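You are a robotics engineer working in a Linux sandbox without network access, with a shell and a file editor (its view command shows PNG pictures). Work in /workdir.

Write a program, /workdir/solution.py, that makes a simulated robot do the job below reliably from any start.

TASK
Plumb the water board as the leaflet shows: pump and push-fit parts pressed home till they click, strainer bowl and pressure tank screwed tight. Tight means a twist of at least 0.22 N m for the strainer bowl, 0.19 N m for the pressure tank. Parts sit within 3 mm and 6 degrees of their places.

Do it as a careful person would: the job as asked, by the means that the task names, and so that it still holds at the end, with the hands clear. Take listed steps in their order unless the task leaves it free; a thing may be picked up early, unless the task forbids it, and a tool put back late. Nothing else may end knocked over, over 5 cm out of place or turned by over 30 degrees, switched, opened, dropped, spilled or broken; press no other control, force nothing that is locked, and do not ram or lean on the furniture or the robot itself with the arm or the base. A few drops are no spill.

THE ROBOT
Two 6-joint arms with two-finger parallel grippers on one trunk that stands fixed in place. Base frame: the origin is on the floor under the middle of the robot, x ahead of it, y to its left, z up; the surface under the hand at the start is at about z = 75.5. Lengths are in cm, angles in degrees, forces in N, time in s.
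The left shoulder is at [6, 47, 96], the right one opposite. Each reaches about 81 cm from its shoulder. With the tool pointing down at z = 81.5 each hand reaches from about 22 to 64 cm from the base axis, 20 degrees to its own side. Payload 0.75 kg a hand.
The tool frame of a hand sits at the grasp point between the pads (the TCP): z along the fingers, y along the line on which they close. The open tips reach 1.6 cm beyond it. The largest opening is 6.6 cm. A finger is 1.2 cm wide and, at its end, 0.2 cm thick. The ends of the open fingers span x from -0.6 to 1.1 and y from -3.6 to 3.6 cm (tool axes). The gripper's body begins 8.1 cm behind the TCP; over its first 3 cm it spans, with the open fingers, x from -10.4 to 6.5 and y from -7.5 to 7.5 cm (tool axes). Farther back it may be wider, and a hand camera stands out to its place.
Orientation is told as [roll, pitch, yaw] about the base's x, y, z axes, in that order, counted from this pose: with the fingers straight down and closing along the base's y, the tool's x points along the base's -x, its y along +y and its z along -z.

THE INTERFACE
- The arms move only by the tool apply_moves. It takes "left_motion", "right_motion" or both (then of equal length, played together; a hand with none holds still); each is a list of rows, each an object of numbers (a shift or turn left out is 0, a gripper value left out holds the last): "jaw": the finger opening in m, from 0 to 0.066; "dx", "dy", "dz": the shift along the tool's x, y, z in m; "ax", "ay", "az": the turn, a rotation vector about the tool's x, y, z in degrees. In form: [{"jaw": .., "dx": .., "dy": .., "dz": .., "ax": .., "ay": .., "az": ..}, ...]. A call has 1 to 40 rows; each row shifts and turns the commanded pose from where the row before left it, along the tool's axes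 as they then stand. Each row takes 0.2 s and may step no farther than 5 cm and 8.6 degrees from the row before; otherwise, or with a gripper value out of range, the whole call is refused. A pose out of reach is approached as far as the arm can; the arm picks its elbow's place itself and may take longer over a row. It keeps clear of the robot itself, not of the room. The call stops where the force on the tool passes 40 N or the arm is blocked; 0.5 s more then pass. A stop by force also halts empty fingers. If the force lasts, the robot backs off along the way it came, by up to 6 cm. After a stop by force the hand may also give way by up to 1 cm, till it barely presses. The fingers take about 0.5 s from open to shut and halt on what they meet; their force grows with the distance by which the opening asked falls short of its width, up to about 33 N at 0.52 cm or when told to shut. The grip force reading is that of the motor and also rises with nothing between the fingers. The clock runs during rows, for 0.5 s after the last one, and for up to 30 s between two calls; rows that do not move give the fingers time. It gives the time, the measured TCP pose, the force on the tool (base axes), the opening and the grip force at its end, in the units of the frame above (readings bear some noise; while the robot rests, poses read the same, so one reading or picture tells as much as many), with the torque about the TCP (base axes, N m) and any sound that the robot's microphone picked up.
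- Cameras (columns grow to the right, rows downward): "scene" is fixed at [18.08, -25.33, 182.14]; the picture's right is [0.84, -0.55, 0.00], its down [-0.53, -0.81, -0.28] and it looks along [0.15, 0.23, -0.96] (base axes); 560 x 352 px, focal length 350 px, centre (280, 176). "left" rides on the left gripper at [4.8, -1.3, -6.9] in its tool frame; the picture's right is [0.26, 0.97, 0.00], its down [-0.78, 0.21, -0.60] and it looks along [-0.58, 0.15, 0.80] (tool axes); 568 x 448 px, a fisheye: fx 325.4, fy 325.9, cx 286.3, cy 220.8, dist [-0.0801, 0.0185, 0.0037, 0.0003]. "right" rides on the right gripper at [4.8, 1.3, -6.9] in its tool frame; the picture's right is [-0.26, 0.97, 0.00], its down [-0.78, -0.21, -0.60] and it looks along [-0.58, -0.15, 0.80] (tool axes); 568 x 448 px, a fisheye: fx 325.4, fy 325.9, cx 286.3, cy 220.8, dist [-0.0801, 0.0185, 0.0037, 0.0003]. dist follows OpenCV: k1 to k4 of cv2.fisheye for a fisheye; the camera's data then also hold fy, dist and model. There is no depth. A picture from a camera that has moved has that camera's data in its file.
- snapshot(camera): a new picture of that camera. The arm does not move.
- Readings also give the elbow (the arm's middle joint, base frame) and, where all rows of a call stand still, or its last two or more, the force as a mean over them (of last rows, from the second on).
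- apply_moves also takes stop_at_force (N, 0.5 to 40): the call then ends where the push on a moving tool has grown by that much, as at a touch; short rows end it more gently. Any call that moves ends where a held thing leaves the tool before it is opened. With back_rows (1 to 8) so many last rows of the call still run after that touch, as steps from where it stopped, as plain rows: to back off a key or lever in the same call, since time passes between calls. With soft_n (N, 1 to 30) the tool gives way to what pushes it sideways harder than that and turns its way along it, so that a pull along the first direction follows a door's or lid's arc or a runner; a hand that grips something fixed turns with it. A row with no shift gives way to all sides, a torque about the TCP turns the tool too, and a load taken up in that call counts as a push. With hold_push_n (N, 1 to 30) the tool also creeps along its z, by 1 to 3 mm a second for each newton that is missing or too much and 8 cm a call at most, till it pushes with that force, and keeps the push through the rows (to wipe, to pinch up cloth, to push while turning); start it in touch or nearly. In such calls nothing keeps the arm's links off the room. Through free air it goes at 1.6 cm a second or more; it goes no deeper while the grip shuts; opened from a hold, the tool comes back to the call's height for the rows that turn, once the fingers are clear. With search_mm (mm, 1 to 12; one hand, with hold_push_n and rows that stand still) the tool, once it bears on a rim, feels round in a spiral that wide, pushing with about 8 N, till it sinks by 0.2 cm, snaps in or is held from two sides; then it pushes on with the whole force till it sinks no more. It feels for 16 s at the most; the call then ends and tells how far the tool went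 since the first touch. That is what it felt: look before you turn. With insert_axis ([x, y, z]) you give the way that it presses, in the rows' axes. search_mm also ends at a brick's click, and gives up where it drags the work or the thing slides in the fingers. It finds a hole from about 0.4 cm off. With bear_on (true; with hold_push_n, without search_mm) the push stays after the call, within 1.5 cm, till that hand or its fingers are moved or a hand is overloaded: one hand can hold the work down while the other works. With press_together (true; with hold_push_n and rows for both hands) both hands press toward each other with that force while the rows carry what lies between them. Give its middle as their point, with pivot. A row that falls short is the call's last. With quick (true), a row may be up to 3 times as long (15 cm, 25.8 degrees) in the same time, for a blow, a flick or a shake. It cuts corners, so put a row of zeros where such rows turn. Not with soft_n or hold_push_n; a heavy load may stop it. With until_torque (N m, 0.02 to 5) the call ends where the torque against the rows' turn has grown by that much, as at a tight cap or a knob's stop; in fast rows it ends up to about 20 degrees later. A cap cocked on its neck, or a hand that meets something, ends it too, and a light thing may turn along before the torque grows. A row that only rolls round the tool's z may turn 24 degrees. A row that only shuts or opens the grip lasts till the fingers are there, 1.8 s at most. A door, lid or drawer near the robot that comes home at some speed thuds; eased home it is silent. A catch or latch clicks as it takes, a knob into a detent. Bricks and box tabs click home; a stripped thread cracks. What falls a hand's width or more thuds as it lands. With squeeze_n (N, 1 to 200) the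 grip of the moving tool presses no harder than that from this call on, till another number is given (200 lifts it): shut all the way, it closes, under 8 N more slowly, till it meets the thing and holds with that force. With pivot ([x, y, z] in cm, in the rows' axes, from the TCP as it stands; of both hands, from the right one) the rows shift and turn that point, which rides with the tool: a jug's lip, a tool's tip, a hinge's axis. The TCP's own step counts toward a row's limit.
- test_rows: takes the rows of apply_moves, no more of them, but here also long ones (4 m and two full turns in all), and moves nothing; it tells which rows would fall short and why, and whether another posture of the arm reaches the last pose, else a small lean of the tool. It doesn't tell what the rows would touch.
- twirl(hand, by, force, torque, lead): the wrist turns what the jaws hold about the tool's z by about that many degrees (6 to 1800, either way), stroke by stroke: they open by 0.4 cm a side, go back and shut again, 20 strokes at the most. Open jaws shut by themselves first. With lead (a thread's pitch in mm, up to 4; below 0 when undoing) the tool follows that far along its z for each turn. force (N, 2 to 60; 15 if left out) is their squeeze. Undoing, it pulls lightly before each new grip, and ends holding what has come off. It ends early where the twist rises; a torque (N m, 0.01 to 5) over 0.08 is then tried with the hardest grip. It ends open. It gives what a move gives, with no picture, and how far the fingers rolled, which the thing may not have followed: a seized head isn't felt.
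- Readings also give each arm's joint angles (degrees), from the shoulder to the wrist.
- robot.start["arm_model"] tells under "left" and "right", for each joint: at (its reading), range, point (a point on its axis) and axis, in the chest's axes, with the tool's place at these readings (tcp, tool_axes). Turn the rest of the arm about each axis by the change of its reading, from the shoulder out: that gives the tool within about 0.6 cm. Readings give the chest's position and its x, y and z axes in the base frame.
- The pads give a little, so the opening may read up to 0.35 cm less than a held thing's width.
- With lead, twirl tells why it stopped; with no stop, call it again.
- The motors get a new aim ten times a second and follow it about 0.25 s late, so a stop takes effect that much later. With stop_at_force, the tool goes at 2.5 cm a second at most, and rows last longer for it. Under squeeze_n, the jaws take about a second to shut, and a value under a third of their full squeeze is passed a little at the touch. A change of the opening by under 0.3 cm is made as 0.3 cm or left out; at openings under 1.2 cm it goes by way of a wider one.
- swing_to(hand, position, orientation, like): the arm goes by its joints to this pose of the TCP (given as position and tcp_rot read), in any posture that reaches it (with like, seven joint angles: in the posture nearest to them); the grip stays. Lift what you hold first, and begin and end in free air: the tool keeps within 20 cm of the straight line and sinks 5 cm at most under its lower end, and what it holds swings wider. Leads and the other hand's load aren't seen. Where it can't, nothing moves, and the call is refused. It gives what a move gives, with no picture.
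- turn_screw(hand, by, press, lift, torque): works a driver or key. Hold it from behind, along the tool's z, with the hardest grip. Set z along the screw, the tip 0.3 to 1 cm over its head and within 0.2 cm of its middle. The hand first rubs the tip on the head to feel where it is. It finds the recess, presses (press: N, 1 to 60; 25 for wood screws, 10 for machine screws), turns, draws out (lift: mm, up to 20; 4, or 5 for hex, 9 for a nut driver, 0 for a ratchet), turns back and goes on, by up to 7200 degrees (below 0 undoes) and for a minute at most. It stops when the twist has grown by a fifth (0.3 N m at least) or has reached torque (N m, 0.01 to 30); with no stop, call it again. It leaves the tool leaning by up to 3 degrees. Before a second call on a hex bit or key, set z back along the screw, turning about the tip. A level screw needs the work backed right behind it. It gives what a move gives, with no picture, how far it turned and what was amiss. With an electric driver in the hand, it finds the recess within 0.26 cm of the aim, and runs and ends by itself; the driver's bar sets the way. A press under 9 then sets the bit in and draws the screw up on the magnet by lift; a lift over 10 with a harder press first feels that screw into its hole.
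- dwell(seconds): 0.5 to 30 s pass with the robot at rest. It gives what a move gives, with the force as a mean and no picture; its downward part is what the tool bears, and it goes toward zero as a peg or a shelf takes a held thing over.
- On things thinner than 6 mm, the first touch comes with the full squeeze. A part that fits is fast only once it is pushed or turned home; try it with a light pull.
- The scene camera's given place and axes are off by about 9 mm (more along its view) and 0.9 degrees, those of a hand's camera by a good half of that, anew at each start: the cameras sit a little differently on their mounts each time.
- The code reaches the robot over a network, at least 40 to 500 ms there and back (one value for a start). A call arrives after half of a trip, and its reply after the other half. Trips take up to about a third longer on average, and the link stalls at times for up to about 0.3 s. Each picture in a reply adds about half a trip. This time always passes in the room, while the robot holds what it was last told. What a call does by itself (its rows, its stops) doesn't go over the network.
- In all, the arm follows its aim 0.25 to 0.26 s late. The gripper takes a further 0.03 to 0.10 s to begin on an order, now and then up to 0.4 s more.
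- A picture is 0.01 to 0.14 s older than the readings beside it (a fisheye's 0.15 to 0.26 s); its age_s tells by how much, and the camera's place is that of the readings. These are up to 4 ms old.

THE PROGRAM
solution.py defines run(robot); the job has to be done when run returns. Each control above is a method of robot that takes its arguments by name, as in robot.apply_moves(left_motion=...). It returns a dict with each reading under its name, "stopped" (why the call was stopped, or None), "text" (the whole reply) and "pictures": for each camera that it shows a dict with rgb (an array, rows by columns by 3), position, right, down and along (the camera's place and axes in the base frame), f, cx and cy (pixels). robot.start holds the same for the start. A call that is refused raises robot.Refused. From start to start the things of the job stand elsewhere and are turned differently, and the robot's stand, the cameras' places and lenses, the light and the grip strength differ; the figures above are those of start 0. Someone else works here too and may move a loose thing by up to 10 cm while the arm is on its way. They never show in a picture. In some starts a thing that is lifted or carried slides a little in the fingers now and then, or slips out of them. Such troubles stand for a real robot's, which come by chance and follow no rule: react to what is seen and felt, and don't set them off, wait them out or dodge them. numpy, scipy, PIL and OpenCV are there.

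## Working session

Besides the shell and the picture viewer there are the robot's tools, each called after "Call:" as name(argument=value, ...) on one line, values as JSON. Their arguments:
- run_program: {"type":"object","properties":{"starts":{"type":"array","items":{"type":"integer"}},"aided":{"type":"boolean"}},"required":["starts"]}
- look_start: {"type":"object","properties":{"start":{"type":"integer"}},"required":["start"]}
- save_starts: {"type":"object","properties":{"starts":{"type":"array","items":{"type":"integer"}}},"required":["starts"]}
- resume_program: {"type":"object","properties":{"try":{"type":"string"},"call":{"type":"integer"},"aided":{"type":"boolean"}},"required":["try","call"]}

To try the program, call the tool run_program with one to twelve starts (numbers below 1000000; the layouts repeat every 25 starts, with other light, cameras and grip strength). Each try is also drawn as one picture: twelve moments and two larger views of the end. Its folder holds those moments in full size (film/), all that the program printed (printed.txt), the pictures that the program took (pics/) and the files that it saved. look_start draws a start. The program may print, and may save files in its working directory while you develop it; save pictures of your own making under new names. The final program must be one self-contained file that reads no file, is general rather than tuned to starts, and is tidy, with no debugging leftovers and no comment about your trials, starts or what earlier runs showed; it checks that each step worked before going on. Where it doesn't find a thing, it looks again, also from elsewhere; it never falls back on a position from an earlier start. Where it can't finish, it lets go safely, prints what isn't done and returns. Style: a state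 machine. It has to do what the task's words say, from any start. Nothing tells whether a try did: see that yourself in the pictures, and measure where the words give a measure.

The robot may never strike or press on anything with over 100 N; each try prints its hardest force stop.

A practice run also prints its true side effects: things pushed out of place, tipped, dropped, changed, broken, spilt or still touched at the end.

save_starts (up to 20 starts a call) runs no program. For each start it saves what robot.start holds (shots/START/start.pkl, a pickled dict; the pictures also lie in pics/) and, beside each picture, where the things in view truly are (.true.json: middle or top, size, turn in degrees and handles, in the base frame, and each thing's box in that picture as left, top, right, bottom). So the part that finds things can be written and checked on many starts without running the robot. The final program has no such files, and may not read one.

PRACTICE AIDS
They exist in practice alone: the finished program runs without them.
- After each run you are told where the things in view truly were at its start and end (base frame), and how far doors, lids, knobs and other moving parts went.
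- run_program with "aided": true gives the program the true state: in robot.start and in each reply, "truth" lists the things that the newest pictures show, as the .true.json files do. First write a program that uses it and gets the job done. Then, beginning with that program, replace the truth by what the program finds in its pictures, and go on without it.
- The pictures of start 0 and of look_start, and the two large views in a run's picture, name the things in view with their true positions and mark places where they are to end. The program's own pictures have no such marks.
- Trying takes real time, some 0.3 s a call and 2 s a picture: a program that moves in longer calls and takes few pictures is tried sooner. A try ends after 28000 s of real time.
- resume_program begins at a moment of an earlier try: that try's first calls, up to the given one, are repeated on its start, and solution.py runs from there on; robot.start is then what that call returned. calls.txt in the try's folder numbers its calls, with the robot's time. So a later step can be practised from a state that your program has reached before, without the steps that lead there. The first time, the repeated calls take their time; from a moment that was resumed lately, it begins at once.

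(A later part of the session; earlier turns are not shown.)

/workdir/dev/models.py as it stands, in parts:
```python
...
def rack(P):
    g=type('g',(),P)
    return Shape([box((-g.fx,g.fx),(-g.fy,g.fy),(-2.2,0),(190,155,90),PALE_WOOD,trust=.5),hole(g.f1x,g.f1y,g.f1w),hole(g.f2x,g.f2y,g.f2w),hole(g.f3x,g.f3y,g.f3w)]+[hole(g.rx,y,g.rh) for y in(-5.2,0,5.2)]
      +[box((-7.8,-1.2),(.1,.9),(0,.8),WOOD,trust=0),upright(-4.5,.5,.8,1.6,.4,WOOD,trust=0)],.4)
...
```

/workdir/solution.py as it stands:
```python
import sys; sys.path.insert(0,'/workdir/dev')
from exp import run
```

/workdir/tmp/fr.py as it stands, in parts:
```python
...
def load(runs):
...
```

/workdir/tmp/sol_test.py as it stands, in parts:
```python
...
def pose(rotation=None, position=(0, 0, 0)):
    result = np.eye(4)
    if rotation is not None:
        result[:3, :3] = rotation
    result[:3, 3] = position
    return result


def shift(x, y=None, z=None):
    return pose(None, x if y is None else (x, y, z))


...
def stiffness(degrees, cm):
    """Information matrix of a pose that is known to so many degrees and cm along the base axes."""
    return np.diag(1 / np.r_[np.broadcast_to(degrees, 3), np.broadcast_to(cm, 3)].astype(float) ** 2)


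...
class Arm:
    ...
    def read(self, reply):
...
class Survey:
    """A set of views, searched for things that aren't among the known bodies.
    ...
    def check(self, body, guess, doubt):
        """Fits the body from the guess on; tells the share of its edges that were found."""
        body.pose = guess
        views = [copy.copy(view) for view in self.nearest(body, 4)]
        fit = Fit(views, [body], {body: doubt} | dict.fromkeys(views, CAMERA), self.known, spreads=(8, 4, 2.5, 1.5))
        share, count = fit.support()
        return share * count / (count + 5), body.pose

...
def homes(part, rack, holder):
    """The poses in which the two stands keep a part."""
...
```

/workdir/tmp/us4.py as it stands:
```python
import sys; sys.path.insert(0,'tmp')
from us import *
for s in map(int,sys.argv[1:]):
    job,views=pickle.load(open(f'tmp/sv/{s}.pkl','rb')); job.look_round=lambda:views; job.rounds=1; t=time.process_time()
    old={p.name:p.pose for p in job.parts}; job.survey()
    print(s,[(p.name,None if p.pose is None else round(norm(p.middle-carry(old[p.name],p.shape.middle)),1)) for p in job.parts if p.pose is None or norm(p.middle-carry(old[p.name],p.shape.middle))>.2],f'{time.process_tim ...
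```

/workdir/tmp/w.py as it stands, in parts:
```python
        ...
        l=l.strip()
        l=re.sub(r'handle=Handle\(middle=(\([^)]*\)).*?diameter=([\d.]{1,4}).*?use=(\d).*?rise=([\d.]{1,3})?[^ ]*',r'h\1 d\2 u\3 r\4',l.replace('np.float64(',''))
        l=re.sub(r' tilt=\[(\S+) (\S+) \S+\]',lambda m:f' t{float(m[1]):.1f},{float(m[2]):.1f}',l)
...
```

```bash
cd /workdir; ls tmp/sv | tr '\n' ' '; echo; (python3 tmp/us4.py 0 3 7 11 14 > tmp/o1.txt 2>&1 &) ; python3 tmp/us4.py 17 20 24 31 36 2>&1 | cut -c1-200; sleep 8; cut -c1-200 tmp/o1.txt; python3 dev/build.py && cp solution.py tmp/solution_052.py && python3 -c "
import ast,sys
s=open('solution.py').read(); ast.parse(s); print(len(s.splitlines()), max(map(len,s.splitlines())), 'trace' in s)"; python3 -m pyflakes solution.py 2>&1 | head
```

```text
0.pkl 1.pkl 10.pkl 100.pkl 101.pkl 102.pkl 103.pkl 104.pkl 105.pkl 106.pkl 107.pkl 108.pkl 109.pkl 11.pkl 111.pkl 12.pkl 123.pkl 13.pkl 14.pkl 15.pkl 16.pkl 17.pkl 18.pkl 19.pkl 2.pkl 20.pkl 200.pkl 201.pkl 202.pkl 203.pkl 204.pkl 205.pkl 206.pkl 207.pkl 208.pkl 209.pkl 21.pkl 210.pkl 211.pkl 22.pkl 24.pkl 3.pkl 4.pkl 5.pkl 6.pkl 7.pkl 8.pkl 9.pkl 
17 [] 36s
20 [] 24s
24 [] 36s
Traceback (most recent call last):
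  File "/workdir/tmp/us4.py", line 4, in <module>
    job,views=pickle.load(open(f'tmp/sv/{s}.pkl','rb')); job.look_round=lambda:views; job.rounds=1; t=time.process_time()
                          ~~~~^^^^^^^^^^^^^^^^^^^^^^^^
FileNotFoundError: [Errno 2] No such file or directory: 'tmp/sv/31.pkl'
0 [] 30s
3 [] 22s
7 [] 35s
unused edges {'eye'}
never used: []
2760 lines; longest 120
2759 120 False
python3.13: No module named pyflakes
```

```bash
cd /workdir; cat tmp/o1.txt; grep -l "valve is not in its place" runs/0[345]*/printed.txt runs/0[345]*/log.txt 2>/dev/null | head; grep -n "def rack_shape" -A14 src/30_parts.py; grep -n "def valve_shape" -A10 src/30_parts.py
```

```text
0 [] 30s
3 [] 22s
7 [] 35s
runs/034_start14/log.txt
65:def rack_shape():
66-    holes = [(-4.5, -5.5, 1.24), (-4.5, 6, 0.64), (-11.5, -4.5, 0.64)] + [(3.5, y, 0.64) for y in (-5.2, 0, 5.2)]
67-    extras = [box((-7.5, -1.5), (0.1, 0.9), (0, 0.8), WOOD, trust=0), upright(-4.5, 0.5, 0.8, 1.6, 0.4, WOOD, trust=0)]
68-    return stand_shape(15.5, 8.5, holes, extras)
69-
70-
71-def holder_shape():
72-    return stand_shape(9.5, 8, [(-6, 4.5, 0.65), (-6, -4.5, 0.65), (-0.5, 4.5, 0.65), (7, 4.5, 0.65), (4, -4, 0.84)])
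73-
74-
75-def leaflet_shape():
76-    return Shape([Hull([(x, y, z) for y in (-21, 21) for x, z in ((0, 0), (14, 26.5), (19.3, 0))], PAPER)], 1.0)
77-
78-
79-def wall_shape():
152:def valve_shape(colour):
153-    return Shape([*socket(0, 0, 0, 5.59, WHITE, tuple(0.8 * c + 50 for c in colour)),
154-                  Rod((0, 0, 2.85), (-1.7, 0, 2.85), 0.72, colour, rims=(0, 0), trust=0.5),
155-                  Rod((-1.97, -1.4, 2.85), (-1.97, 1.4, 2.85), 0.38, colour)], 0.2)
```

```bash
cd /workdir; cat > tmp/ph.py <<'E'
import sys; sys.path.insert(0,'tmp')
from us import *
for s in map(int,sys.argv[1:]):
    job,views=pickle.load(open(f'tmp/sv/{s}.pkl','rb')); rack=job.stands[0]; out=[]
    for name in ('green valve','red valve','blue valve'):
        p=[p for p in job.parts if p.name==name][0]; keep=p.pose
        known=[b for b in job.rig.bodies if b is not p and b.pose is not None and 'valve' not in b.name]
        sv=Survey(views,known)
        true=sv.check(p,homes(p,*job.stands)[0],stiffness((0.3,0.3,10),0.3))[0]
        ph=[sv.check(p,rack.pose@shift(x,y,0),stiffness((0.3,0.3,10),0.3))[0] for x,y in ((-0.5,-6),(-4.5,-5.5),(-11.5,-4.5),(-4.5,6))]
        others=[sv.check(p,rack.pose@shift(11.5,y,0),stiffness((0.3,0.3,10),0.3))[0] for y in (-5.2,0,5.2)]
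        out.append((round(true,2),round(max(ph),2),np.round(others,2).tolist())); p.pose=keep
    print(s,out,flush=True)
E
python3 tmp/ph.py 0 5 9 104 209 2>&1 | sed 's/np.float64//g' | cut -c1-220
```

```text
0 [((0.61), (0.08), [0.12, 0.21, 0.61]), ((0.68), (0.1), [0.68, 0.1, 0.1]), ((0.56), (0.04), [0.04, 0.56, 0.08])]
5 [((0.75), (0.06), [0.09, 0.13, 0.75]), ((0.74), (0.06), [0.74, 0.07, 0.13]), ((0.74), (0.02), [0.06, 0.74, 0.1])]
9 [((0.75), (0.05), [0.12, 0.14, 0.75]), ((0.73), (0.07), [0.73, 0.07, 0.12]), ((0.68), (0.02), [0.06, 0.68, 0.11])]
104 [((0.77), (0.09), [0.14, 0.11, 0.77]), ((0.76), (0.1), [0.76, 0.05, 0.1]), ((0.73), (0.04), [0.11, 0.73, 0.17])]
209 [((0.78), (0.08), [0.14, 0.1, 0.78]), ((0.74), (0.08), [0.74, 0.05, 0.11]), ((0.76), (0.06), [0.11, 0.76, 0.15])]
```

Call:
run_program(starts=[410,411,412,413,414,415,416,417,418,419,420,422])

```text
start 410: the program ran to its end; ended at 542 s after 256 calls; force stops 0; side effects: none; picture: runs/052_start410/film.png
truly, at the start (base frame, cm): sealing ring middle [43.5, 41.2, 77.2], turned -92.0 degrees; strainer screen middle [76.9, 31.7, 76.0], turned 59.0 degrees; water pump middle [34.8, -31.5, 77.2], turned -77.0 degrees; strainer bowl middle [36.6, 44.9, 78.6], turned -92.0 degrees; long link pipe middle [37.7, -12.8, 76.6], turned 130.0 degrees; short link pipe middle [65.5, -32.2, 76.8], turned -38.0 degrees; pressure tank middle [64.0, -14.5, 77.2], turned -43.0 degrees; pressure gauge middle [65.8, 26.8, 76.4], turned -23.0 degrees; blanking stop middle [31.7, 27.8, 74.9], turned -18.0 degrees; riser pipe middle [51.3, 35.3, 77.5], turned -92.0 degrees; riser pipe middle [51.6, 45.7, 77.5], turned -92.0 degrees; riser pipe middle [51.5, 40.5, 77.5], turned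 -92.0 degrees; blue-handled stop valve middle [58.8, 40.3, 79.0], turned -92.0 degrees; red-handled stop valve middle [58.7, 35.1, 79.0], turned -92.0 degrees; green-handled stop valve middle [59.0, 45.5, 79.0], turned -92.0 degrees; parts board middle [48.0, 40.6, 75.9], turned -92.0 degrees
truly, at the end (base frame, cm): sealing ring middle [41.1, 21.0, 78.0], turned -118.0 degrees; strainer screen middle [80.5, 35.3, 76.0], turned 59.0 degrees; water pump middle [43.5, 1.7, 78.7], turned -90.0 degrees; strainer bowl middle [36.6, 44.9, 78.6], turned -92.0 degrees; long link pipe middle [37.7, -12.8, 76.6], turned 130.0 degrees; short link pipe middle [65.5, -32.2, 76.8], turned -38.0 degrees; pressure tank middle [64.0, -14.5, 77.2], turned -43.0 degrees; pressure gauge middle [65.8, 26.8, 76.4], turned -23.0 degrees; blanking stop middle [31.7, 27.8, 74.9], turned -18.0 degrees; riser pipe middle [51.3, 35.3, 77.5], turned -92.0 degrees; riser pipe middle [51.6, 45.7, 77.5], turned -92.0 degrees; riser pipe middle [51.5, 40.5, 77.5], turned -92.0 degrees; blue-handled stop valve middle [58.8, 40.3, 79.0], turned -92.0 degrees; red-handled stop valve middle [58.7, 35.1, 79.0], turned -92.0 degrees; green-handled stop valve middle [59.0, 45.5, 79.0], turned -92.0 degrees; parts board middle [48.0, 40.6, 75.9], turned -92.0 degrees
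Setback at the screen: the screen is not in its place
Setback at the screen: no grip on the screen is in reach
Setback at the screen: no grip on the screen is in reach
Setback at the screen: no grip on the screen is in reach
Setback at the screen: no grip on the screen is in reach
Setback at the screen: no grip on the screen is in reach
Setback at the screen: no grip on the screen is in reach
Setback at the screen: no grip on the screen is in reach
Setback at the screen: no grip on the screen is in reach
Setback at the screen: no grip on the screen is in reach
Setback at the screen: no grip on the screen is in reach
Setback at the screen: no grip on the screen is in reach
Setback at the screen: no grip on the screen is in reach
Not done: screen, bowl, short link, long link, tank, stop, gauge, green riser, red riser, blue riser, green valve, red valve, blue valve (no grip on the screen is in reach).

start 411: the program ran to its end; ended at 1287 s after 754 calls; force stops 0; side effects: none; picture: runs/052_start411/film.png
truly, at the start (base frame, cm): sealing ring middle [48.0, 33.0, 77.2], turned -90.0 degrees; strainer screen middle [36.2, 21.0, 76.0], turned -144.0 degrees; water pump middle [40.4, -31.1, 77.2], turned 93.0 degrees; strainer bowl middle [41.0, 36.5, 78.6], turned -90.0 degrees; long link pipe middle [66.9, -17.1, 76.6], turned -115.0 degrees; short link pipe middle [72.8, -32.8, 75.0], turned -2.0 degrees; pressure tank middle [63.5, -36.5, 81.9], turned -90.0 degrees; pressure gauge middle [36.6, 13.5, 76.4], turned 156.0 degrees; blanking stop middle [70.6, 46.9, 74.9], turned 140.0 degrees; riser pipe middle [56.0, 27.3, 77.5], turned -90.0 degrees; riser pipe middle [56.0, 37.7, 77.5], turned -90.0 degrees; riser pipe middle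 [56.0, 32.5, 77.5], turned -90.0 degrees; blue-handled stop valve middle [63.3, 32.5, 79.0], turned -90.0 degrees; red-handled stop valve middle [63.3, 27.3, 79.0], turned -90.0 degrees; green-handled stop valve middle [63.3, 37.7, 79.0], turned -90.0 degrees; parts board middle [52.5, 32.5, 75.9], turned -90.0 degrees
truly, at the end (base frame, cm): sealing ring middle [46.0, 16.0, 78.0], turned -134.0 degrees; strainer screen middle [45.9, 16.1, 80.2], turned -89.0 degrees; water pump middle [48.5, -3.3, 78.7], turned -90.0 degrees; strainer bowl middle [46.0, 16.0, 80.6], turned -160.0 degrees; long link pipe middle [44.0, 5.5, 80.5], turned -90.0 degrees; short link pipe middle [56.8, 1.0, 80.5], turned -90.0 degrees; pressure tank middle [60.5, -11.5, 85.3], turned 3.0 degrees; pressure gauge middle [60.5, -4.2, 80.3], turned 130.0 degrees; blanking stop middle [60.5, -17.8, 79.6], turned 125.0 degrees; riser pipe middle [60.5, 17.0, 81.0], turned -98.0 degrees; riser pipe middle [60.5, 11.8, 81.0], turned -54.0 degrees; riser pipe middle [60.5, 6.6, 81.0], turned -36.0 degrees; blue-handled stop valve middle [59.8, 17.0, 85.2], turned -89.0 degrees; red-handled stop valve middle [59.8, 11.8, 85.2], turned -89.0 degrees; green-handled stop valve middle [59.8, 6.6, 85.2], turned -90.0 degrees; parts board middle [52.5, 32.5, 75.9], turned -90.0 degrees
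The water board is plumbed.

start 412: the program ran to its end; ended at 1759 s after 948 calls; force stops 0; side effects: none; picture: runs/052_start412/film.png
truly, at the start (base frame, cm): sealing ring middle [42.8, 34.2, 77.2], turned -86.0 degrees; strainer screen middle [54.2, 50.9, 76.0], turned -127.0 degrees; water pump middle [31.1, -33.1, 77.2], turned -88.0 degrees; strainer bowl middle [35.5, 37.2, 78.6], turned -86.0 degrees; long link pipe middle [43.5, -32.5, 77.0], turned -90.0 degrees; short link pipe middle [60.0, -12.1, 75.0], turned 167.0 degrees; pressure tank middle [56.0, -27.7, 79.0], turned -153.0 degrees; pressure gauge middle [29.8, 8.4, 76.4], turned 127.0 degrees; blanking stop middle [56.9, 20.6, 74.9], turned 111.0 degrees; riser pipe middle [51.1, 29.1, 77.5], turned -86.0 degrees; riser pipe middle [50.4, 39.4, 77.5], turned -86.0 degrees; riser pipe middle [50.8, 34.3, 77.5], turned -86.0 degrees; blue-handled stop valve middle [58.1, 34.8, 79.0], turned -86.0 degrees; red-handled stop valve middle [58.5, 29.6, 79.0], turned -86.0 degrees; green-handled stop valve middle [57.8, 39.9, 79.0], turned -86.0 degrees; parts board middle [47.3, 34.0, 75.9], turned -86.0 degrees
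truly, at the end (base frame, cm): sealing ring middle [36.0, 16.0, 78.0], turned -142.0 degrees; strainer screen middle [36.0, 16.0, 80.2], turned -178.0 degrees; water pump middle [38.5, -3.3, 78.7], turned -90.0 degrees; strainer bowl middle [36.0, 16.0, 80.6], turned -164.0 degrees; long link pipe middle [34.0, 5.5, 80.5], turned 90.0 degrees; short link pipe middle [46.7, 1.0, 80.5], turned 90.0 degrees; pressure tank middle [115.5, -36.7, 33.8], turned 91.0 degrees; pressure gauge middle [29.8, 8.4, 76.4], turned 127.0 degrees; blanking stop middle [56.9, 20.6, 74.9], turned 111.0 degrees; riser pipe middle [51.1, 29.1, 77.5], turned -86.0 degrees; riser pipe middle [50.4, 39.4, 77.5], turned -86.0 degrees; riser pipe middle [50.8, 34.3, 77.5], turned -86.0 degrees; blue-handled stop valve middle [58.1, 34.8, 79.0], turned -86.0 degrees; red-handled stop valve middle [58.5, 29.6, 79.0], turned -86.0 degrees; green-handled stop valve middle [57.8, 39.9, 79.0], turned -86.0 degrees; parts board middle [47.3, 34.0, 75.9], turned -86.0 degrees
Setback at the short link: the fingers missed the short link
Setback at the tank: the tank is not in its place
Setback at the tank: the tank has not been seen
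Setback at the tank: the tank has not been seen
Setback at the tank: the tank has not been seen
Setback at the tank: the tank has not been seen
Setback at the tank: the tank has not been seen
Setback at the tank: the tank has not been seen
Setback at the tank: the tank has not been seen
Setback at the tank: the tank has not been seen
Setback at the tank: the tank has not been seen
Setback at the tank: the tank has not been seen
Setback at the tank: the tank has not been seen
Setback at the tank: the tank has not been seen
Not done: tank, stop, gauge, green riser, red riser, blue riser, green valve, red valve, blue valve (the tank has not been seen).

start 413: the program ran to its end; ended at 1389 s after 749 calls; force stops 0; side effects: none; picture: runs/052_start413/film.png
truly, at the start (base frame, cm): sealing ring middle [43.0, 38.0, 77.2], turned -90.0 degrees; strainer screen middle [31.1, 16.7, 76.0], turned -34.0 degrees; water pump middle [33.8, -27.4, 77.2], turned 125.0 degrees; strainer bowl middle [36.0, 41.5, 78.6], turned -90.0 degrees; long link pipe middle [52.0, -33.5, 77.0], turned -77.0 degrees; short link pipe middle [62.7, -11.2, 76.6], turned 19.0 degrees; pressure tank middle [71.6, -32.7, 76.8], turned 7.0 degrees; pressure gauge middle [42.2, 52.3, 76.4], turned 134.0 degrees; blanking stop middle [71.1, 37.3, 74.9], turned 67.0 degrees; riser pipe middle [51.0, 32.3, 77.5], turned -90.0 degrees; riser pipe middle [51.0, 42.7, 77.5], turned -90.0 degrees; riser pipe middle [51.0, 37.5, 77.5], turned -90.0 degrees; blue-handled stop valve middle [58.3, 37.5, 79.0], turned -90.0 degrees; red-handled stop valve middle [58.3, 32.3, 79.0], turned -90.0 degrees; green-handled stop valve middle [58.3, 42.7, 79.0], turned -90.0 degrees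; parts board middle [47.5, 37.5, 75.9], turned -90.0 degrees
truly, at the end (base frame, cm): sealing ring middle [40.9, 21.0, 78.0], turned -115.0 degrees; strainer screen middle [41.0, 21.0, 80.2], turned -40.0 degrees; water pump middle [43.5, 1.7, 78.7], turned -90.0 degrees; strainer bowl middle [41.0, 21.0, 80.6], turned -169.0 degrees; long link pipe middle [39.0, 10.5, 80.5], turned -90.0 degrees; short link pipe middle [51.8, 6.0, 80.5], turned 90.0 degrees; pressure tank middle [55.5, -6.5, 85.3], turned -19.0 degrees; pressure gauge middle [55.5, 0.8, 80.3], turned -134.0 degrees; blanking stop middle [55.5, -12.8, 79.6], turned 3.0 degrees; riser pipe middle [55.5, 22.0, 81.0], turned -98.0 degrees; riser pipe middle [55.5, 16.8, 81.0], turned -120.0 degrees; riser pipe middle [55.5, 11.6, 81.0], turned -114.0 degrees; blue-handled stop valve middle [54.8, 22.0, 85.2], turned -90.0 degrees; red-handled stop valve middle [54.8, 16.8, 85.2], turned -87.0 degrees; green-handled stop valve middle [54.8, 11.6, 85.2], turned -89.0 degrees; parts board middle [47.5, 37.5, 75.9], turned -90.0 degrees
Setback at the tank: the right arm stopped in row 22 (right hand): the held thing left the tool; the commanded pose is now the measured one
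The water board is plumbed.

start 414: the program ran to its end; ended at 1208 s after 736 calls; force stops 0; side effects: none; picture: runs/052_start414/film.png
truly, at the start (base frame, cm): sealing ring middle [41.9, 36.3, 77.2], turned -88.0 degrees; strainer screen middle [31.5, 17.8, 76.0], turned -6.0 degrees; water pump middle [35.2, -34.1, 77.2], turned 146.0 degrees; strainer bowl middle [34.7, 39.5, 78.6], turned -88.0 degrees; long link pipe middle [52.9, -30.8, 77.0], turned -83.0 degrees; short link pipe middle [68.1, 10.4, 75.0], turned 171.0 degrees; pressure tank middle [72.4, -32.9, 76.8], turned -7.0 degrees; pressure gauge middle [31.6, 26.0, 76.4], turned -55.0 degrees; blanking stop middle [71.5, 31.5, 74.9], turned -119.0 degrees; riser pipe middle [50.1, 30.9, 77.5], turned -88.0 degrees; riser pipe middle [49.7, 41.2, 77.5], turned -88.0 degrees; riser pipe middle [49.9, 36.1, 77.5], turned -88.0 degrees; blue-handled stop valve middle [57.2, 36.3, 79.0], turned -88.0 degrees; red-handled stop valve middle [57.4, 31.1, 79.0], turned -88.0 degrees; green-handled stop valve middle [57.0, 41.5, 79.0], turned -88.0 degrees; parts board middle [46.4, 35.9, 75.9], turned -88.0 degrees
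truly, at the end (base frame, cm): sealing ring middle [41.0, 21.0, 78.0], turned -142.0 degrees; strainer screen middle [41.0, 21.0, 80.2], turned 9.0 degrees; water pump middle [43.5, 1.7, 78.7], turned -90.0 degrees; strainer bowl middle [41.0, 21.0, 80.6], turned -167.0 degrees; long link pipe middle [39.0, 10.5, 80.5], turned -90.0 degrees; short link pipe middle [51.8, 6.0, 80.5], turned -91.0 degrees; pressure tank middle [55.5, -6.5, 85.3], turned -37.0 degrees; pressure gauge middle [55.5, 0.8, 80.3], turned 176.0 degrees; blanking stop middle [55.5, -12.8, 79.6], turned -114.0 degrees; riser pipe middle [55.5, 22.0, 81.0], turned -88.0 degrees; riser pipe middle [55.5, 16.8, 81.0], turned -117.0 degrees; riser pipe middle [55.5, 11.6, 81.0], turned -109.0 degrees; blue-handled stop valve middle [54.8, 22.0, 85.2], turned -89.0 degrees; red-handled stop valve middle [54.8, 16.8, 85.2], turned -88.0 degrees; green-handled stop valve middle [54.8, 11.6, 85.2], turned -90.0 degrees; parts board middle [46.4, 36.0, 75.9], turned -88.0 degrees
Setback at the short link: the short link is not in its place
The water board is plumbed.

start 415: the program ran to its end; ended at 1384 s after 723 calls; force stops 0; side effects: none; picture: runs/052_start415/film.png
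truly, at the start (base frame, cm): sealing ring middle [43.6, 33.2, 77.2], turned -88.0 degrees; strainer screen middle [30.3, -13.9, 76.0], turned -129.0 degrees; water pump middle [35.6, -36.1, 77.2], turned -83.0 degrees; strainer bowl middle [36.5, 36.5, 78.6], turned -88.0 degrees; long link pipe middle [50.4, -39.1, 77.0], turned -72.0 degrees; short link pipe middle [66.6, -18.8, 75.0], turned -115.0 degrees; pressure tank middle [71.1, -38.6, 76.8], turned -7.0 degrees; pressure gauge middle [65.7, 15.4, 76.4], turned -69.0 degrees; blanking stop middle [76.0, 42.0, 74.9], turned 165.0 degrees; riser pipe middle [51.8, 27.7, 77.5], turned -88.0 degrees; riser pipe middle [51.5, 38.1, 77.5], turned -88.0 degrees; riser pipe middle [51.6, 32.9, 77.5], turned -88.0 degrees; blue-handled stop valve middle [59.0, 33.1, 79.0], turned -88.0 degrees; red-handled stop valve middle [59.1, 27.9, 79.0], turned -88.0 degrees; green-handled stop valve middle [58.8, 38.3, 79.0], turned -88.0 degrees; parts board middle [48.1, 32.8, 75.9], turned -88.0 degrees
truly, at the end (base frame, cm): sealing ring middle [41.0, 16.0, 78.0], turned -129.0 degrees; strainer screen middle [41.0, 16.1, 80.2], turned -29.0 degrees; water pump middle [43.5, -3.3, 78.7], turned -90.0 degrees; strainer bowl middle [41.0, 16.0, 80.6], turned -179.0 degrees; long link pipe middle [39.0, 5.5, 80.5], turned 90.0 degrees; short link pipe middle [51.8, 1.0, 80.5], turned -90.0 degrees; pressure tank middle [55.5, -11.5, 85.3], turned -145.0 degrees; pressure gauge middle [55.5, -4.2, 80.3], turned -80.0 degrees; blanking stop middle [55.5, -17.8, 79.6], turned 116.0 degrees; riser pipe middle [55.5, 17.0, 81.0], turned -102.0 degrees; riser pipe middle [55.5, 11.8, 81.0], turned 167.0 degrees; riser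 pipe middle [55.5, 6.6, 81.0], turned -38.0 degrees; blue-handled stop valve middle [54.8, 17.0, 85.2], turned -90.0 degrees; red-handled stop valve middle [54.8, 11.8, 85.2], turned -88.0 degrees; green-handled stop valve middle [54.8, 6.6, 85.2], turned -88.0 degrees; parts board middle [48.2, 32.8, 75.9], turned -88.0 degrees
The water board is plumbed.

start 416: the program ran to its end; ended at 1781 s after 977 calls; force stops 0; side effects: none; picture: runs/052_start416/film.png
truly, at the start (base frame, cm): sealing ring middle [49.1, 37.8, 77.2], turned -93.0 degrees; strainer screen middle [32.8, 37.6, 76.0], turned 178.0 degrees; water pump middle [38.7, -31.5, 77.2], turned -83.0 degrees; strainer bowl middle [42.3, 41.6, 78.6], turned -93.0 degrees; long link pipe middle [67.7, -12.4, 75.0], turned 93.0 degrees; short link pipe middle [59.7, -31.6, 77.0], turned -84.0 degrees; pressure tank middle [71.7, -40.1, 76.8], turned -29.0 degrees; pressure gauge middle [31.9, 12.1, 76.4], turned -28.0 degrees; blanking stop middle [37.1, 24.0, 74.9], turned 11.0 degrees; riser pipe middle [56.8, 31.6, 77.5], turned -93.0 degrees; riser pipe middle [57.3, 42.0, 77.5], turned -93.0 degrees; riser pipe middle [57.1, 36.8, 77.5], turned -93.0 degrees; blue-handled stop valve middle [64.4, 36.5, 79.0], turned -93.0 degrees; red-handled stop valve middle [64.1, 31.3, 79.0], turned -93.0 degrees; green-handled stop valve middle [64.7, 41.7, 79.0], turned -93.0 degrees; parts board middle [53.6, 37.0, 75.9], turned -93.0 degrees
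truly, at the end (base frame, cm): sealing ring middle [40.9, 16.0, 78.0], turned -147.0 degrees; strainer screen middle [41.0, 16.0, 80.2], turned 152.0 degrees; water pump middle [43.5, -3.3, 78.7], turned -90.0 degrees; strainer bowl middle [41.0, 16.0, 80.6], turned 180.0 degrees; long link pipe middle [39.0, 5.5, 80.5], turned 90.0 degrees; short link pipe middle [51.7, 1.0, 80.5], turned -90.0 degrees; pressure tank middle [55.5, -11.5, 85.3], turned -45.0 degrees; pressure gauge middle [55.5, -4.2, 80.3], turned -97.0 degrees; riser pipe middle [55.5, 17.0, 81.0], turned -110.0 degrees; riser pipe middle [55.5, 11.8, 81.0], turned -124.0 degrees; riser pipe middle [55.5, 6.6, 81.0], turned -49.0 degrees; blue-handled stop valve middle [54.8, 17.0, 85.2], turned -90.0 degrees; red-handled stop valve middle [54.8, 11.8, 85.2], turned -89.0 degrees; green-handled stop valve middle [54.8, 6.6, 85.2], turned -89.0 degrees; parts board middle [53.6, 37.0, 75.9], turned -93.0 degrees; parts board middle [57.1, -36.4, 75.1], turned -84.0 degrees
Setback at the long link: the right arm stopped in row 6 (right hand): the held thing left the tool; the commanded pose is now the measured one
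Setback at the gauge: the gauge is not in its place
Setback at the gauge: the fingers missed the gauge
Setback at the gauge: the fingers missed the gauge
Setback at the gauge: the gauge does not go in
The water board is plumbed.

start 417: the program ran to its end; ended at 1509 s after 929 calls; force stops 8, the hardest at 40 N; side effects: none; picture: runs/052_start417/film.png
truly, at the start (base frame, cm): sealing ring middle [45.2, 32.5, 77.2], turned -92.0 degrees; strainer screen middle [69.0, 12.7, 76.0], turned 162.0 degrees; water pump middle [40.7, -36.7, 77.2], turned -94.0 degrees; strainer bowl middle [38.3, 36.2, 78.6], turned -92.0 degrees; long link pipe middle [40.1, -21.6, 75.0], turned -31.0 degrees; short link pipe middle [70.8, -16.0, 75.0], turned 9.0 degrees; pressure tank middle [77.6, -34.3, 76.8], turned 15.0 degrees; pressure gauge middle [51.1, 45.3, 76.4], turned 164.0 degrees; blanking stop middle [36.8, 14.1, 74.9], turned -69.0 degrees; riser pipe middle [53.0, 26.5, 77.5], turned -92.0 degrees; riser pipe middle [53.3, 36.9, 77.5], turned -92.0 degrees; riser pipe middle [53.2, 31.7, 77.5], turned -92.0 degrees; blue-handled stop valve middle [60.5, 31.5, 79.0], turned -92.0 degrees; red-handled stop valve middle [60.4, 26.3, 79.0], turned -92.0 degrees; green-handled stop valve middle [60.7, 36.7, 79.0], turned -92.0 degrees; parts board middle [49.7, 31.8, 75.9], turned -92.0 degrees
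truly, at the end (base frame, cm): sealing ring middle [46.0, 16.0, 78.0], turned -141.0 degrees; strainer screen middle [46.0, 16.0, 80.2], turned 84.0 degrees; water pump middle [48.5, -3.3, 78.7], turned -90.0 degrees; strainer bowl middle [46.0, 16.0, 80.6], turned -160.0 degrees; long link pipe middle [44.0, 5.5, 80.5], turned 90.0 degrees; short link pipe middle [56.7, 1.0, 80.5], turned 90.0 degrees; pressure tank middle [60.5, -11.5, 85.3], turned 123.0 degrees; pressure gauge middle [60.5, -4.2, 80.3], turned -163.0 degrees; riser pipe middle [60.5, 17.0, 81.0], turned -88.0 degrees; riser pipe middle [60.5, 11.8, 81.0], turned -43.0 degrees; riser pipe middle [60.5, 6.6, 81.0], turned -49.0 degrees; blue-handled stop valve middle [59.8, 17.0, 85.2], turned -89.0 degrees; red-handled stop valve middle [59.8, 11.8, 85.2], turned -88.0 degrees; green-handled stop valve middle [59.8, 6.6, 85.2], turned -88.0 degrees; parts board middle [49.6, 31.8, 75.9], turned -91.0 degrees; parts board middle [63.5, -35.9, 75.1], turned -72.0 degrees
Setback at the pump: the right arm stopped in row 3 (right hand): the force on the tool passed its limit at 40 N (the readings are from after the stop); the commanded pose is now the measured one
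Setback at the pump: the right arm stopped in row 2 (right hand): the force on the tool passed its limit at 40 N (the readings are from after the stop); the commanded pose is now the measured one
Setback at the pump: the right arm stopped in row 2 (right hand): the force on the tool passed its limit at 40 N (the readings are from after the stop); the commanded pose is now the measured one
Setback at the pump: the right arm stopped in row 2 (right hand): the force on the tool passed its limit at 40 N (the readings are from after the stop); the commanded pose is now the measured one
Setback at the pump: the right arm stopped in row 3 (right hand): the force on the tool passed its limit at 40 N (the readings are from after the stop); the commanded pose is now the measured one
Setback at the pump: the right arm stopped in row 4 (right hand): the force on the tool passed its limit at 40 N (the readings are from after the stop); the commanded pose is now the measured one
Setback at the pump: the right arm stopped in row 3 (right hand): the force on the tool passed its limit at 40 N (the readings are from after the stop); the commanded pose is now the measured one
The water board is plumbed.

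start 418: the program ran to its end; ended at 1454 s after 866 calls; force stops 0; side effects: none; picture: runs/052_start418/film.png
truly, at the start (base frame, cm): sealing ring middle [42.4, 18.4, 77.2], turned -88.0 degrees; strainer screen middle [59.6, 30.5, 76.0], turned 145.0 degrees; water pump middle [35.5, -44.5, 77.2], turned -83.0 degrees; strainer bowl middle [35.3, 21.7, 78.6], turned -88.0 degrees; long link pipe middle [47.7, -47.7, 77.0], turned -94.0 degrees; short link pipe middle [69.0, -42.9, 75.0], turned 32.0 degrees; pressure tank middle [72.6, -25.9, 76.8], turned 175.0 degrees; pressure gauge middle [41.9, 33.3, 76.4], turned -71.0 degrees; blanking stop middle [70.8, 17.1, 74.9], turned 68.0 degrees; riser pipe middle [50.6, 13.0, 77.5], turned -88.0 degrees; riser pipe middle [50.2, 23.4, 77.5], turned -88.0 degrees; riser pipe middle [50.4, 18.2, 77.5], turned -88.0 degrees; blue-handled stop valve middle [57.8, 18.5, 79.0], turned -88.0 degrees; red-handled stop valve middle [58.0, 13.3, 79.0], turned -88.0 degrees; green-handled stop valve middle [57.6, 23.7, 79.0], turned -88.0 degrees; parts board middle [46.9, 18.1, 75.9], turned -88.0 degrees
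truly, at the end (base frame, cm): sealing ring middle [41.0, 1.1, 78.0], turned 88.0 degrees; strainer screen middle [41.0, 1.0, 80.2], turned 111.0 degrees; water pump middle [43.5, -18.3, 78.7], turned -90.0 degrees; strainer bowl middle [41.0, 1.0, 80.6], turned -124.0 degrees; long link pipe middle [39.0, -9.5, 80.5], turned -90.0 degrees; short link pipe middle [51.8, -14.0, 80.5], turned -90.0 degrees; pressure tank middle [55.5, -26.5, 85.3], turned 50.0 degrees; pressure gauge middle [55.5, -19.2, 80.3], turned 117.0 degrees; blanking stop middle [55.5, -32.8, 79.6], turned 47.0 degrees; riser pipe middle [55.5, 2.0, 81.0], turned -40.0 degrees; riser pipe middle [55.5, -3.2, 81.0], turned -43.0 degrees; riser pipe middle [55.5, -8.4, 81.0], turned -105.0 degrees; blue-handled stop valve middle [54.8, 2.0, 85.2], turned -92.0 degrees; red-handled stop valve middle [54.8, -3.2, 85.2], turned -92.0 degrees; green-handled stop valve middle [54.8, -8.4, 85.2], turned -92.0 degrees; parts board middle [53.6, -48.1, 75.1], turned -94.0 degrees
Setback at the gauge: the gauge is not in its place
The water board is plumbed.

start 419: the program ran to its end; ended at 1334 s after 776 calls; force stops 0; side effects: none; picture: runs/052_start419/film.png
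truly, at the start (base frame, cm): sealing ring middle [44.4, 37.1, 77.2], turned -91.0 degrees; strainer screen middle [57.9, 54.6, 76.0], turned 132.0 degrees; water pump middle [42.4, -31.8, 77.2], turned 95.0 degrees; strainer bowl middle [37.5, 40.7, 78.6], turned -91.0 degrees; long link pipe middle [54.4, -30.2, 77.0], turned -88.0 degrees; short link pipe middle [58.2, -15.8, 76.6], turned 117.0 degrees; pressure tank middle [74.7, -31.9, 77.1], turned -60.0 degrees; pressure gauge middle [29.3, 12.9, 76.4], turned -43.0 degrees; blanking stop middle [29.2, 29.4, 74.9], turned -43.0 degrees; riser pipe middle [52.2, 31.2, 77.5], turned -91.0 degrees; riser pipe middle [52.5, 41.6, 77.5], turned -91.0 degrees; riser pipe middle [52.4, 36.4, 77.5], turned -91.0 degrees; blue-handled stop valve middle [59.7, 36.2, 79.0], turned -91.0 degrees; red-handled stop valve middle [59.6, 31.0, 79.0], turned -91.0 degrees; green-handled stop valve middle [59.8, 41.4, 79.0], turned -91.0 degrees; parts board middle [48.9, 36.5, 75.9], turned -91.0 degrees
truly, at the end (base frame, cm): sealing ring middle [41.0, 21.0, 78.0], turned -117.0 degrees; strainer screen middle [41.0, 21.0, 80.2], turned 87.0 degrees; water pump middle [43.5, 1.7, 78.7], turned -90.0 degrees; strainer bowl middle [41.0, 21.0, 80.6], turned -123.0 degrees; long link pipe middle [39.0, 10.5, 80.5], turned -90.0 degrees; short link pipe middle [51.7, 6.0, 80.5], turned 90.0 degrees; pressure tank middle [55.5, -6.5, 85.3], turned -82.0 degrees; pressure gauge middle [55.5, 0.8, 80.3], turned 165.0 degrees; blanking stop middle [55.5, -12.8, 79.6], turned 40.0 degrees; riser pipe middle [55.5, 22.0, 81.0], turned -107.0 degrees; riser pipe middle [55.5, 16.8, 81.0], turned -121.0 degrees; riser pipe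 middle [55.5, 11.6, 81.0], turned -115.0 degrees; blue-handled stop valve middle [54.8, 22.0, 85.2], turned -90.0 degrees; red-handled stop valve middle [54.8, 16.8, 85.2], turned -90.0 degrees; green-handled stop valve middle [54.8, 11.6, 85.2], turned -89.0 degrees; parts board middle [48.9, 36.5, 75.9], turned -91.0 degrees
Setback at the bowl: the bowl is not in its place
The water board is plumbed.

start 420: the program ran to its end; ended at 1595 s after 801 calls; force stops 0; side effects: none; picture: runs/052_start420/film.png
truly, at the start (base frame, cm): sealing ring middle [43.0, 38.0, 77.2], turned -90.0 degrees; strainer screen middle [40.8, 53.7, 76.0], turned -140.0 degrees; water pump middle [37.0, -27.9, 77.2], turned -68.0 degrees; strainer bowl middle [36.0, 41.5, 78.6], turned -90.0 degrees; long link pipe middle [51.9, -32.8, 77.0], turned -78.0 degrees; short link pipe middle [66.1, -11.4, 75.0], turned 152.0 degrees; pressure tank middle [72.0, -35.2, 76.8], turned 1.0 degrees; pressure gauge middle [60.6, 50.4, 76.4], turned 171.0 degrees; blanking stop middle [31.4, 15.5, 74.9], turned -16.0 degrees; riser pipe middle [51.0, 32.3, 77.5], turned -90.0 degrees; riser pipe middle [51.0, 42.7, 77.5], turned -90.0 degrees; riser pipe middle [51.0, 37.5, 77.5], turned -90.0 degrees; blue-handled stop valve middle [58.3, 37.5, 79.0], turned -90.0 degrees; red-handled stop valve middle [58.3, 32.3, 79.0], turned -90.0 degrees; green-handled stop valve middle [58.3, 42.7, 79.0], turned -90.0 degrees; parts board middle [47.5, 37.5, 75.9], turned -90.0 degrees
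truly, at the end (base frame, cm): sealing ring middle [40.9, 21.0, 78.0], turned -147.0 degrees; strainer screen middle [41.0, 21.0, 80.2], turned 169.0 degrees; water pump middle [43.5, 1.7, 78.7], turned -90.0 degrees; strainer bowl middle [41.0, 21.0, 80.6], turned -163.0 degrees; long link pipe middle [39.0, 10.5, 80.5], turned -90.0 degrees; short link pipe middle [51.7, 6.0, 80.5], turned -90.0 degrees; pressure tank middle [55.5, -6.5, 85.3], turned -48.0 degrees; pressure gauge middle [55.5, 0.8, 80.3], turned -179.0 degrees; blanking stop middle [55.5, -12.8, 79.6], turned 30.0 degrees; riser pipe middle [55.5, 22.0, 81.0], turned -99.0 degrees; riser pipe middle [55.5, 16.8, 81.0], turned -113.0 degrees; riser pipe middle [55.5, 11.6, 81.0], turned -32.0 degrees; blue-handled stop valve middle [54.8, 22.0, 85.2], turned -89.0 degrees; red-handled stop valve middle [54.8, 16.8, 85.2], turned -89.0 degrees; green-handled stop valve middle [54.8, 11.6, 85.2], turned -89.0 degrees; parts board middle [47.5, 37.5, 75.9], turned -90.0 degrees
The water board is plumbed.

start 422: the program ran to its end; ended at 1492 s after 820 calls; force stops 3, the hardest at 43 N; side effects: none; picture: runs/052_start422/film.png
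truly, at the start (base frame, cm): sealing ring middle [43.0, 38.0, 77.2], turned -90.0 degrees; strainer screen middle [64.3, 21.9, 76.0], turned -146.0 degrees; water pump middle [35.4, -31.7, 77.2], turned 174.0 degrees; strainer bowl middle [36.0, 41.5, 78.6], turned -90.0 degrees; long link pipe middle [35.9, -17.1, 75.0], turned -28.0 degrees; short link pipe middle [64.9, -15.1, 75.0], turned 26.0 degrees; pressure tank middle [67.2, -29.8, 76.8], turned -5.0 degrees; pressure gauge middle [39.1, 54.2, 76.4], turned -74.0 degrees; blanking stop middle [62.8, 16.1, 74.9], turned -39.0 degrees; riser pipe middle [51.0, 32.3, 77.5], turned -90.0 degrees; riser pipe middle [51.0, 42.7, 77.5], turned -90.0 degrees; riser pipe middle [51.0, 37.5, 77.5], turned -90.0 degrees; blue-handled stop valve middle [58.3, 37.5, 79.0], turned -90.0 degrees; red-handled stop valve middle [58.3, 32.3, 79.0], turned -90.0 degrees; green-handled stop valve middle [58.3, 42.7, 79.0], turned -90.0 degrees; parts board middle [47.5, 37.5, 75.9], turned -90.0 degrees
truly, at the end (base frame, cm): sealing ring middle [41.1, 21.1, 78.0], turned -118.0 degrees; strainer screen middle [41.0, 21.0, 80.2], turned 125.0 degrees; water pump middle [43.5, 1.7, 78.7], turned -90.0 degrees; strainer bowl middle [41.0, 21.0, 80.6], turned -177.0 degrees; long link pipe middle [39.0, 10.5, 80.5], turned 90.0 degrees; short link pipe middle [51.7, 6.0, 80.5], turned 90.0 degrees; pressure tank middle [55.5, -6.5, 85.3], turned -97.0 degrees; pressure gauge middle [55.5, 0.8, 80.3], turned 15.0 degrees; blanking stop middle [55.5, -12.8, 79.6], turned -47.0 degrees; riser pipe middle [55.5, 22.0, 81.0], turned -93.0 degrees; riser pipe middle [55.5, 16.8, 81.0], turned -115.0 degrees; riser pipe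 middle [55.5, 11.6, 81.0], turned -115.0 degrees; blue-handled stop valve middle [54.8, 22.0, 85.2], turned -89.0 degrees; red-handled stop valve middle [54.8, 16.8, 85.2], turned -88.0 degrees; green-handled stop valve middle [54.8, 11.6, 85.2], turned -89.0 degrees; parts board middle [47.5, 37.5, 75.9], turned -90.0 degrees
Setback at the pump: the right arm stopped in row 3 (right hand): the force on the tool passed its limit at 40 N (the readings are from after the stop); the commanded pose is now the measured one
The water board is plumbed.
```

View /workdir/runs/052_start412/film.png

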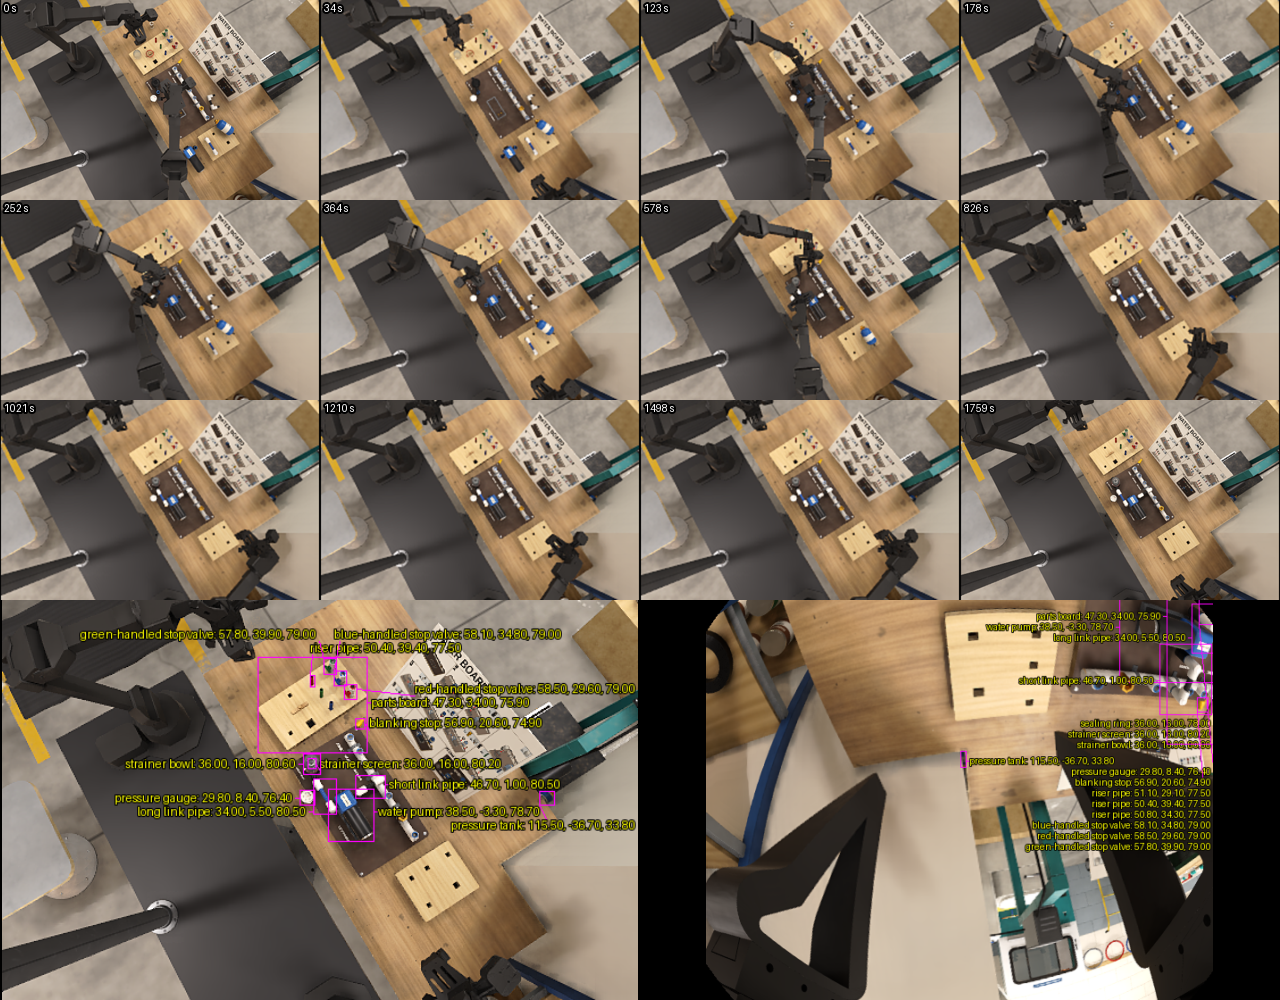

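```bash
cd /workdir; ls runs/052_start412/film; ls runs/052_start412/pics | grep png | tr '\n' ' ' | cut -c1-1800; echo; head -3 runs/052_start412/calls.txt; cat tmp/pp.py
```

```text
00_0s.png
01_34s.png
02_123s.png
03_178s.png
04_252s.png
05_364s.png
06_578s.png
07_826s.png
08_1021s.png
09_1210s.png
10_1498s.png
11_1759s.png
000_left.png 000_right.png 000_scene.png 001_right.png 004_right.png 007_right.png 009_right.png 012_right.png 014_right.png 017_right.png 020_right.png 022_right.png 025_right.png 027_left.png 031_left.png 033_left.png 036_left.png 038_left.png 040_left.png 043_left.png 045_left.png 047_left.png 050_left.png 054_right.png 056_right.png 065_right.png 069_right.png 070_left.png 072_left.png 075_right.png 076_left.png 083_right.png 084_left.png 096_left.png 098_left.png 1000_left.png 1002_left.png 1004_left.png 1006_left.png 108_left.png 113_left.png 114_right.png 116_left.png 117_right.png 119_left.png 120_right.png 127_left.png 128_right.png 130_left.png 133_left.png 143_left.png 146_left.png 147_right.png 149_left.png 150_right.png 160_left.png 161_right.png 164_left.png 165_right.png 168_left.png 170_left.png 179_left.png 182_left.png 183_right.png 185_left.png 186_right.png 235_right.png 237_right.png 254_right.png 256_right.png 259_right.png 261_right.png 263_right.png 266_right.png 268_right.png 277_right.png 279_right.png 281_left.png 284_left.png 296_left.png 301_left.png 302_right.png 304_right.png 306_left.png 307_right.png 314_left.png 315_right.png 324_right.png 326_right.png 334_right.png 339_right.png 340_left.png 342_left.png 344_right.png 345_left.png 357_right.png 358_left.png 363_left.png 365_right.png 366_left.png 375_right.png 376_left.png 385_right.png 390_right.png 392_right.png 394_right.png 397_right.png 399_right.png 400_right.png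 402_right.png 404_right.png 406_right.png 408_right.png 410_right.png 412_right.png 414_right.png 416_right.png 418_left.png 421_left.png 423_left.png 425_left.png 427_left.png 429_left.png 431_left.png 433_left.png 435_left.png 437_left.png 441_right.png 443_right.png 445_right.png 447_right.png 449_right.png 450_right

1 0.1 s snapshot
2 1.0 s swing_to
3 3.3 s apply_moves
import sys,cv2,glob,numpy as np
sys.path.insert(0,'dev'); from geo import tile
# pp.py RUN START "n n n" scale cols
ims=[]; sc=float(sys.argv[4]) if len(sys.argv)>4 else .75
for n in sys.argv[3].split():
    f=glob.glob(f'runs/{sys.argv[1]}_start{sys.argv[2]}/pics/{int(n):03d}_*.png')[0]; x=cv2.imread(f)
    x=cv2.resize(x,None,fx=sc,fy=sc,interpolation=cv2.INTER_AREA); cv2.putText(x,f.split('/')[-1][:-4],(5,20),0,.6,(0,0,255),2); ims.append(x)
cv2.imwrite('tmp/a.png',tile(ims,int(sys.argv[5]) if len(sys.argv)>5 else 3))
```

```bash
cd /workdir; python3 tmp/pp.py 052 412 "235 237 254 259 266 268 277 324 326 334 385 390 392 394 397 399" 0.6 4; cat runs/052_start412/calls.txt | sed -n '205,235p;290,315p;345,375p' | awk '{printf "%s:%s:%s ",$1,$2,substr($4,1,4)}'
```

```text
205:371.5:snap 206:372.6:appl 207:373.4:appl 208:374.7:appl 209:375.9:appl 210:377.1:appl 211:377.9:appl 212:379.1:appl 213:380.8:appl 214:383.6:appl 215:384.4:swin 216:389.1:appl 217:390.7:appl 218:393.3:appl 219:398.0:appl 220:400.8:appl 221:400.9:snap 222:404.4:appl 223:404.5:snap 224:407.9:appl 225:407.9:snap 226:413.0:appl 227:413.1:snap 228:416.8:appl 229:416.9:snap 230:435.8:appl 231:435.9:snap 232:438.1:appl 233:438.1:snap 234:439.3:appl 235:440.3:appl 290:527.4:appl 291:528.7:appl 292:529.9:appl 293:530.9:appl 294:532.2:appl 295:536.2:appl 296:536.3:snap 297:540.1:appl 298:546.8:appl 299:550.5:appl 300:550.5:snap 301:550.7:snap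 302:553.0:appl 303:553.2:snap 304:563.2:appl 305:563.3:snap 306:563.5:snap 307:565.1:appl 308:565.9:appl 309:566.8:appl 310:567.8:appl 311:568.6:appl 312:569.8:appl 313:570.8:appl 314:571.9:appl 315:572.9:appl 345:626.4:appl 346:629.6:appl 347:632.9:appl 348:634.7:appl 349:634.8:snap 350:637.7:appl 351:637.8:snap 352:640.3:appl 353:640.4:snap 354:644.8:appl 355:645.0:snap 356:652.0:appl 357:652.1:snap 358:654.1:snap 359:657.0:appl 360:657.2:snap 361:659.9:appl 362:660.0:snap 363:662.9:appl 364:663.0:snap 365:664.8:appl 366:664.8:snap 367:666.8:appl 368:666.9:snap 369:669.0:appl 370:669.1:snap 371:671.8:appl 372:671.9:snap 373:673.6:appl 374:673.7:snap 375:676.8:appl 
```

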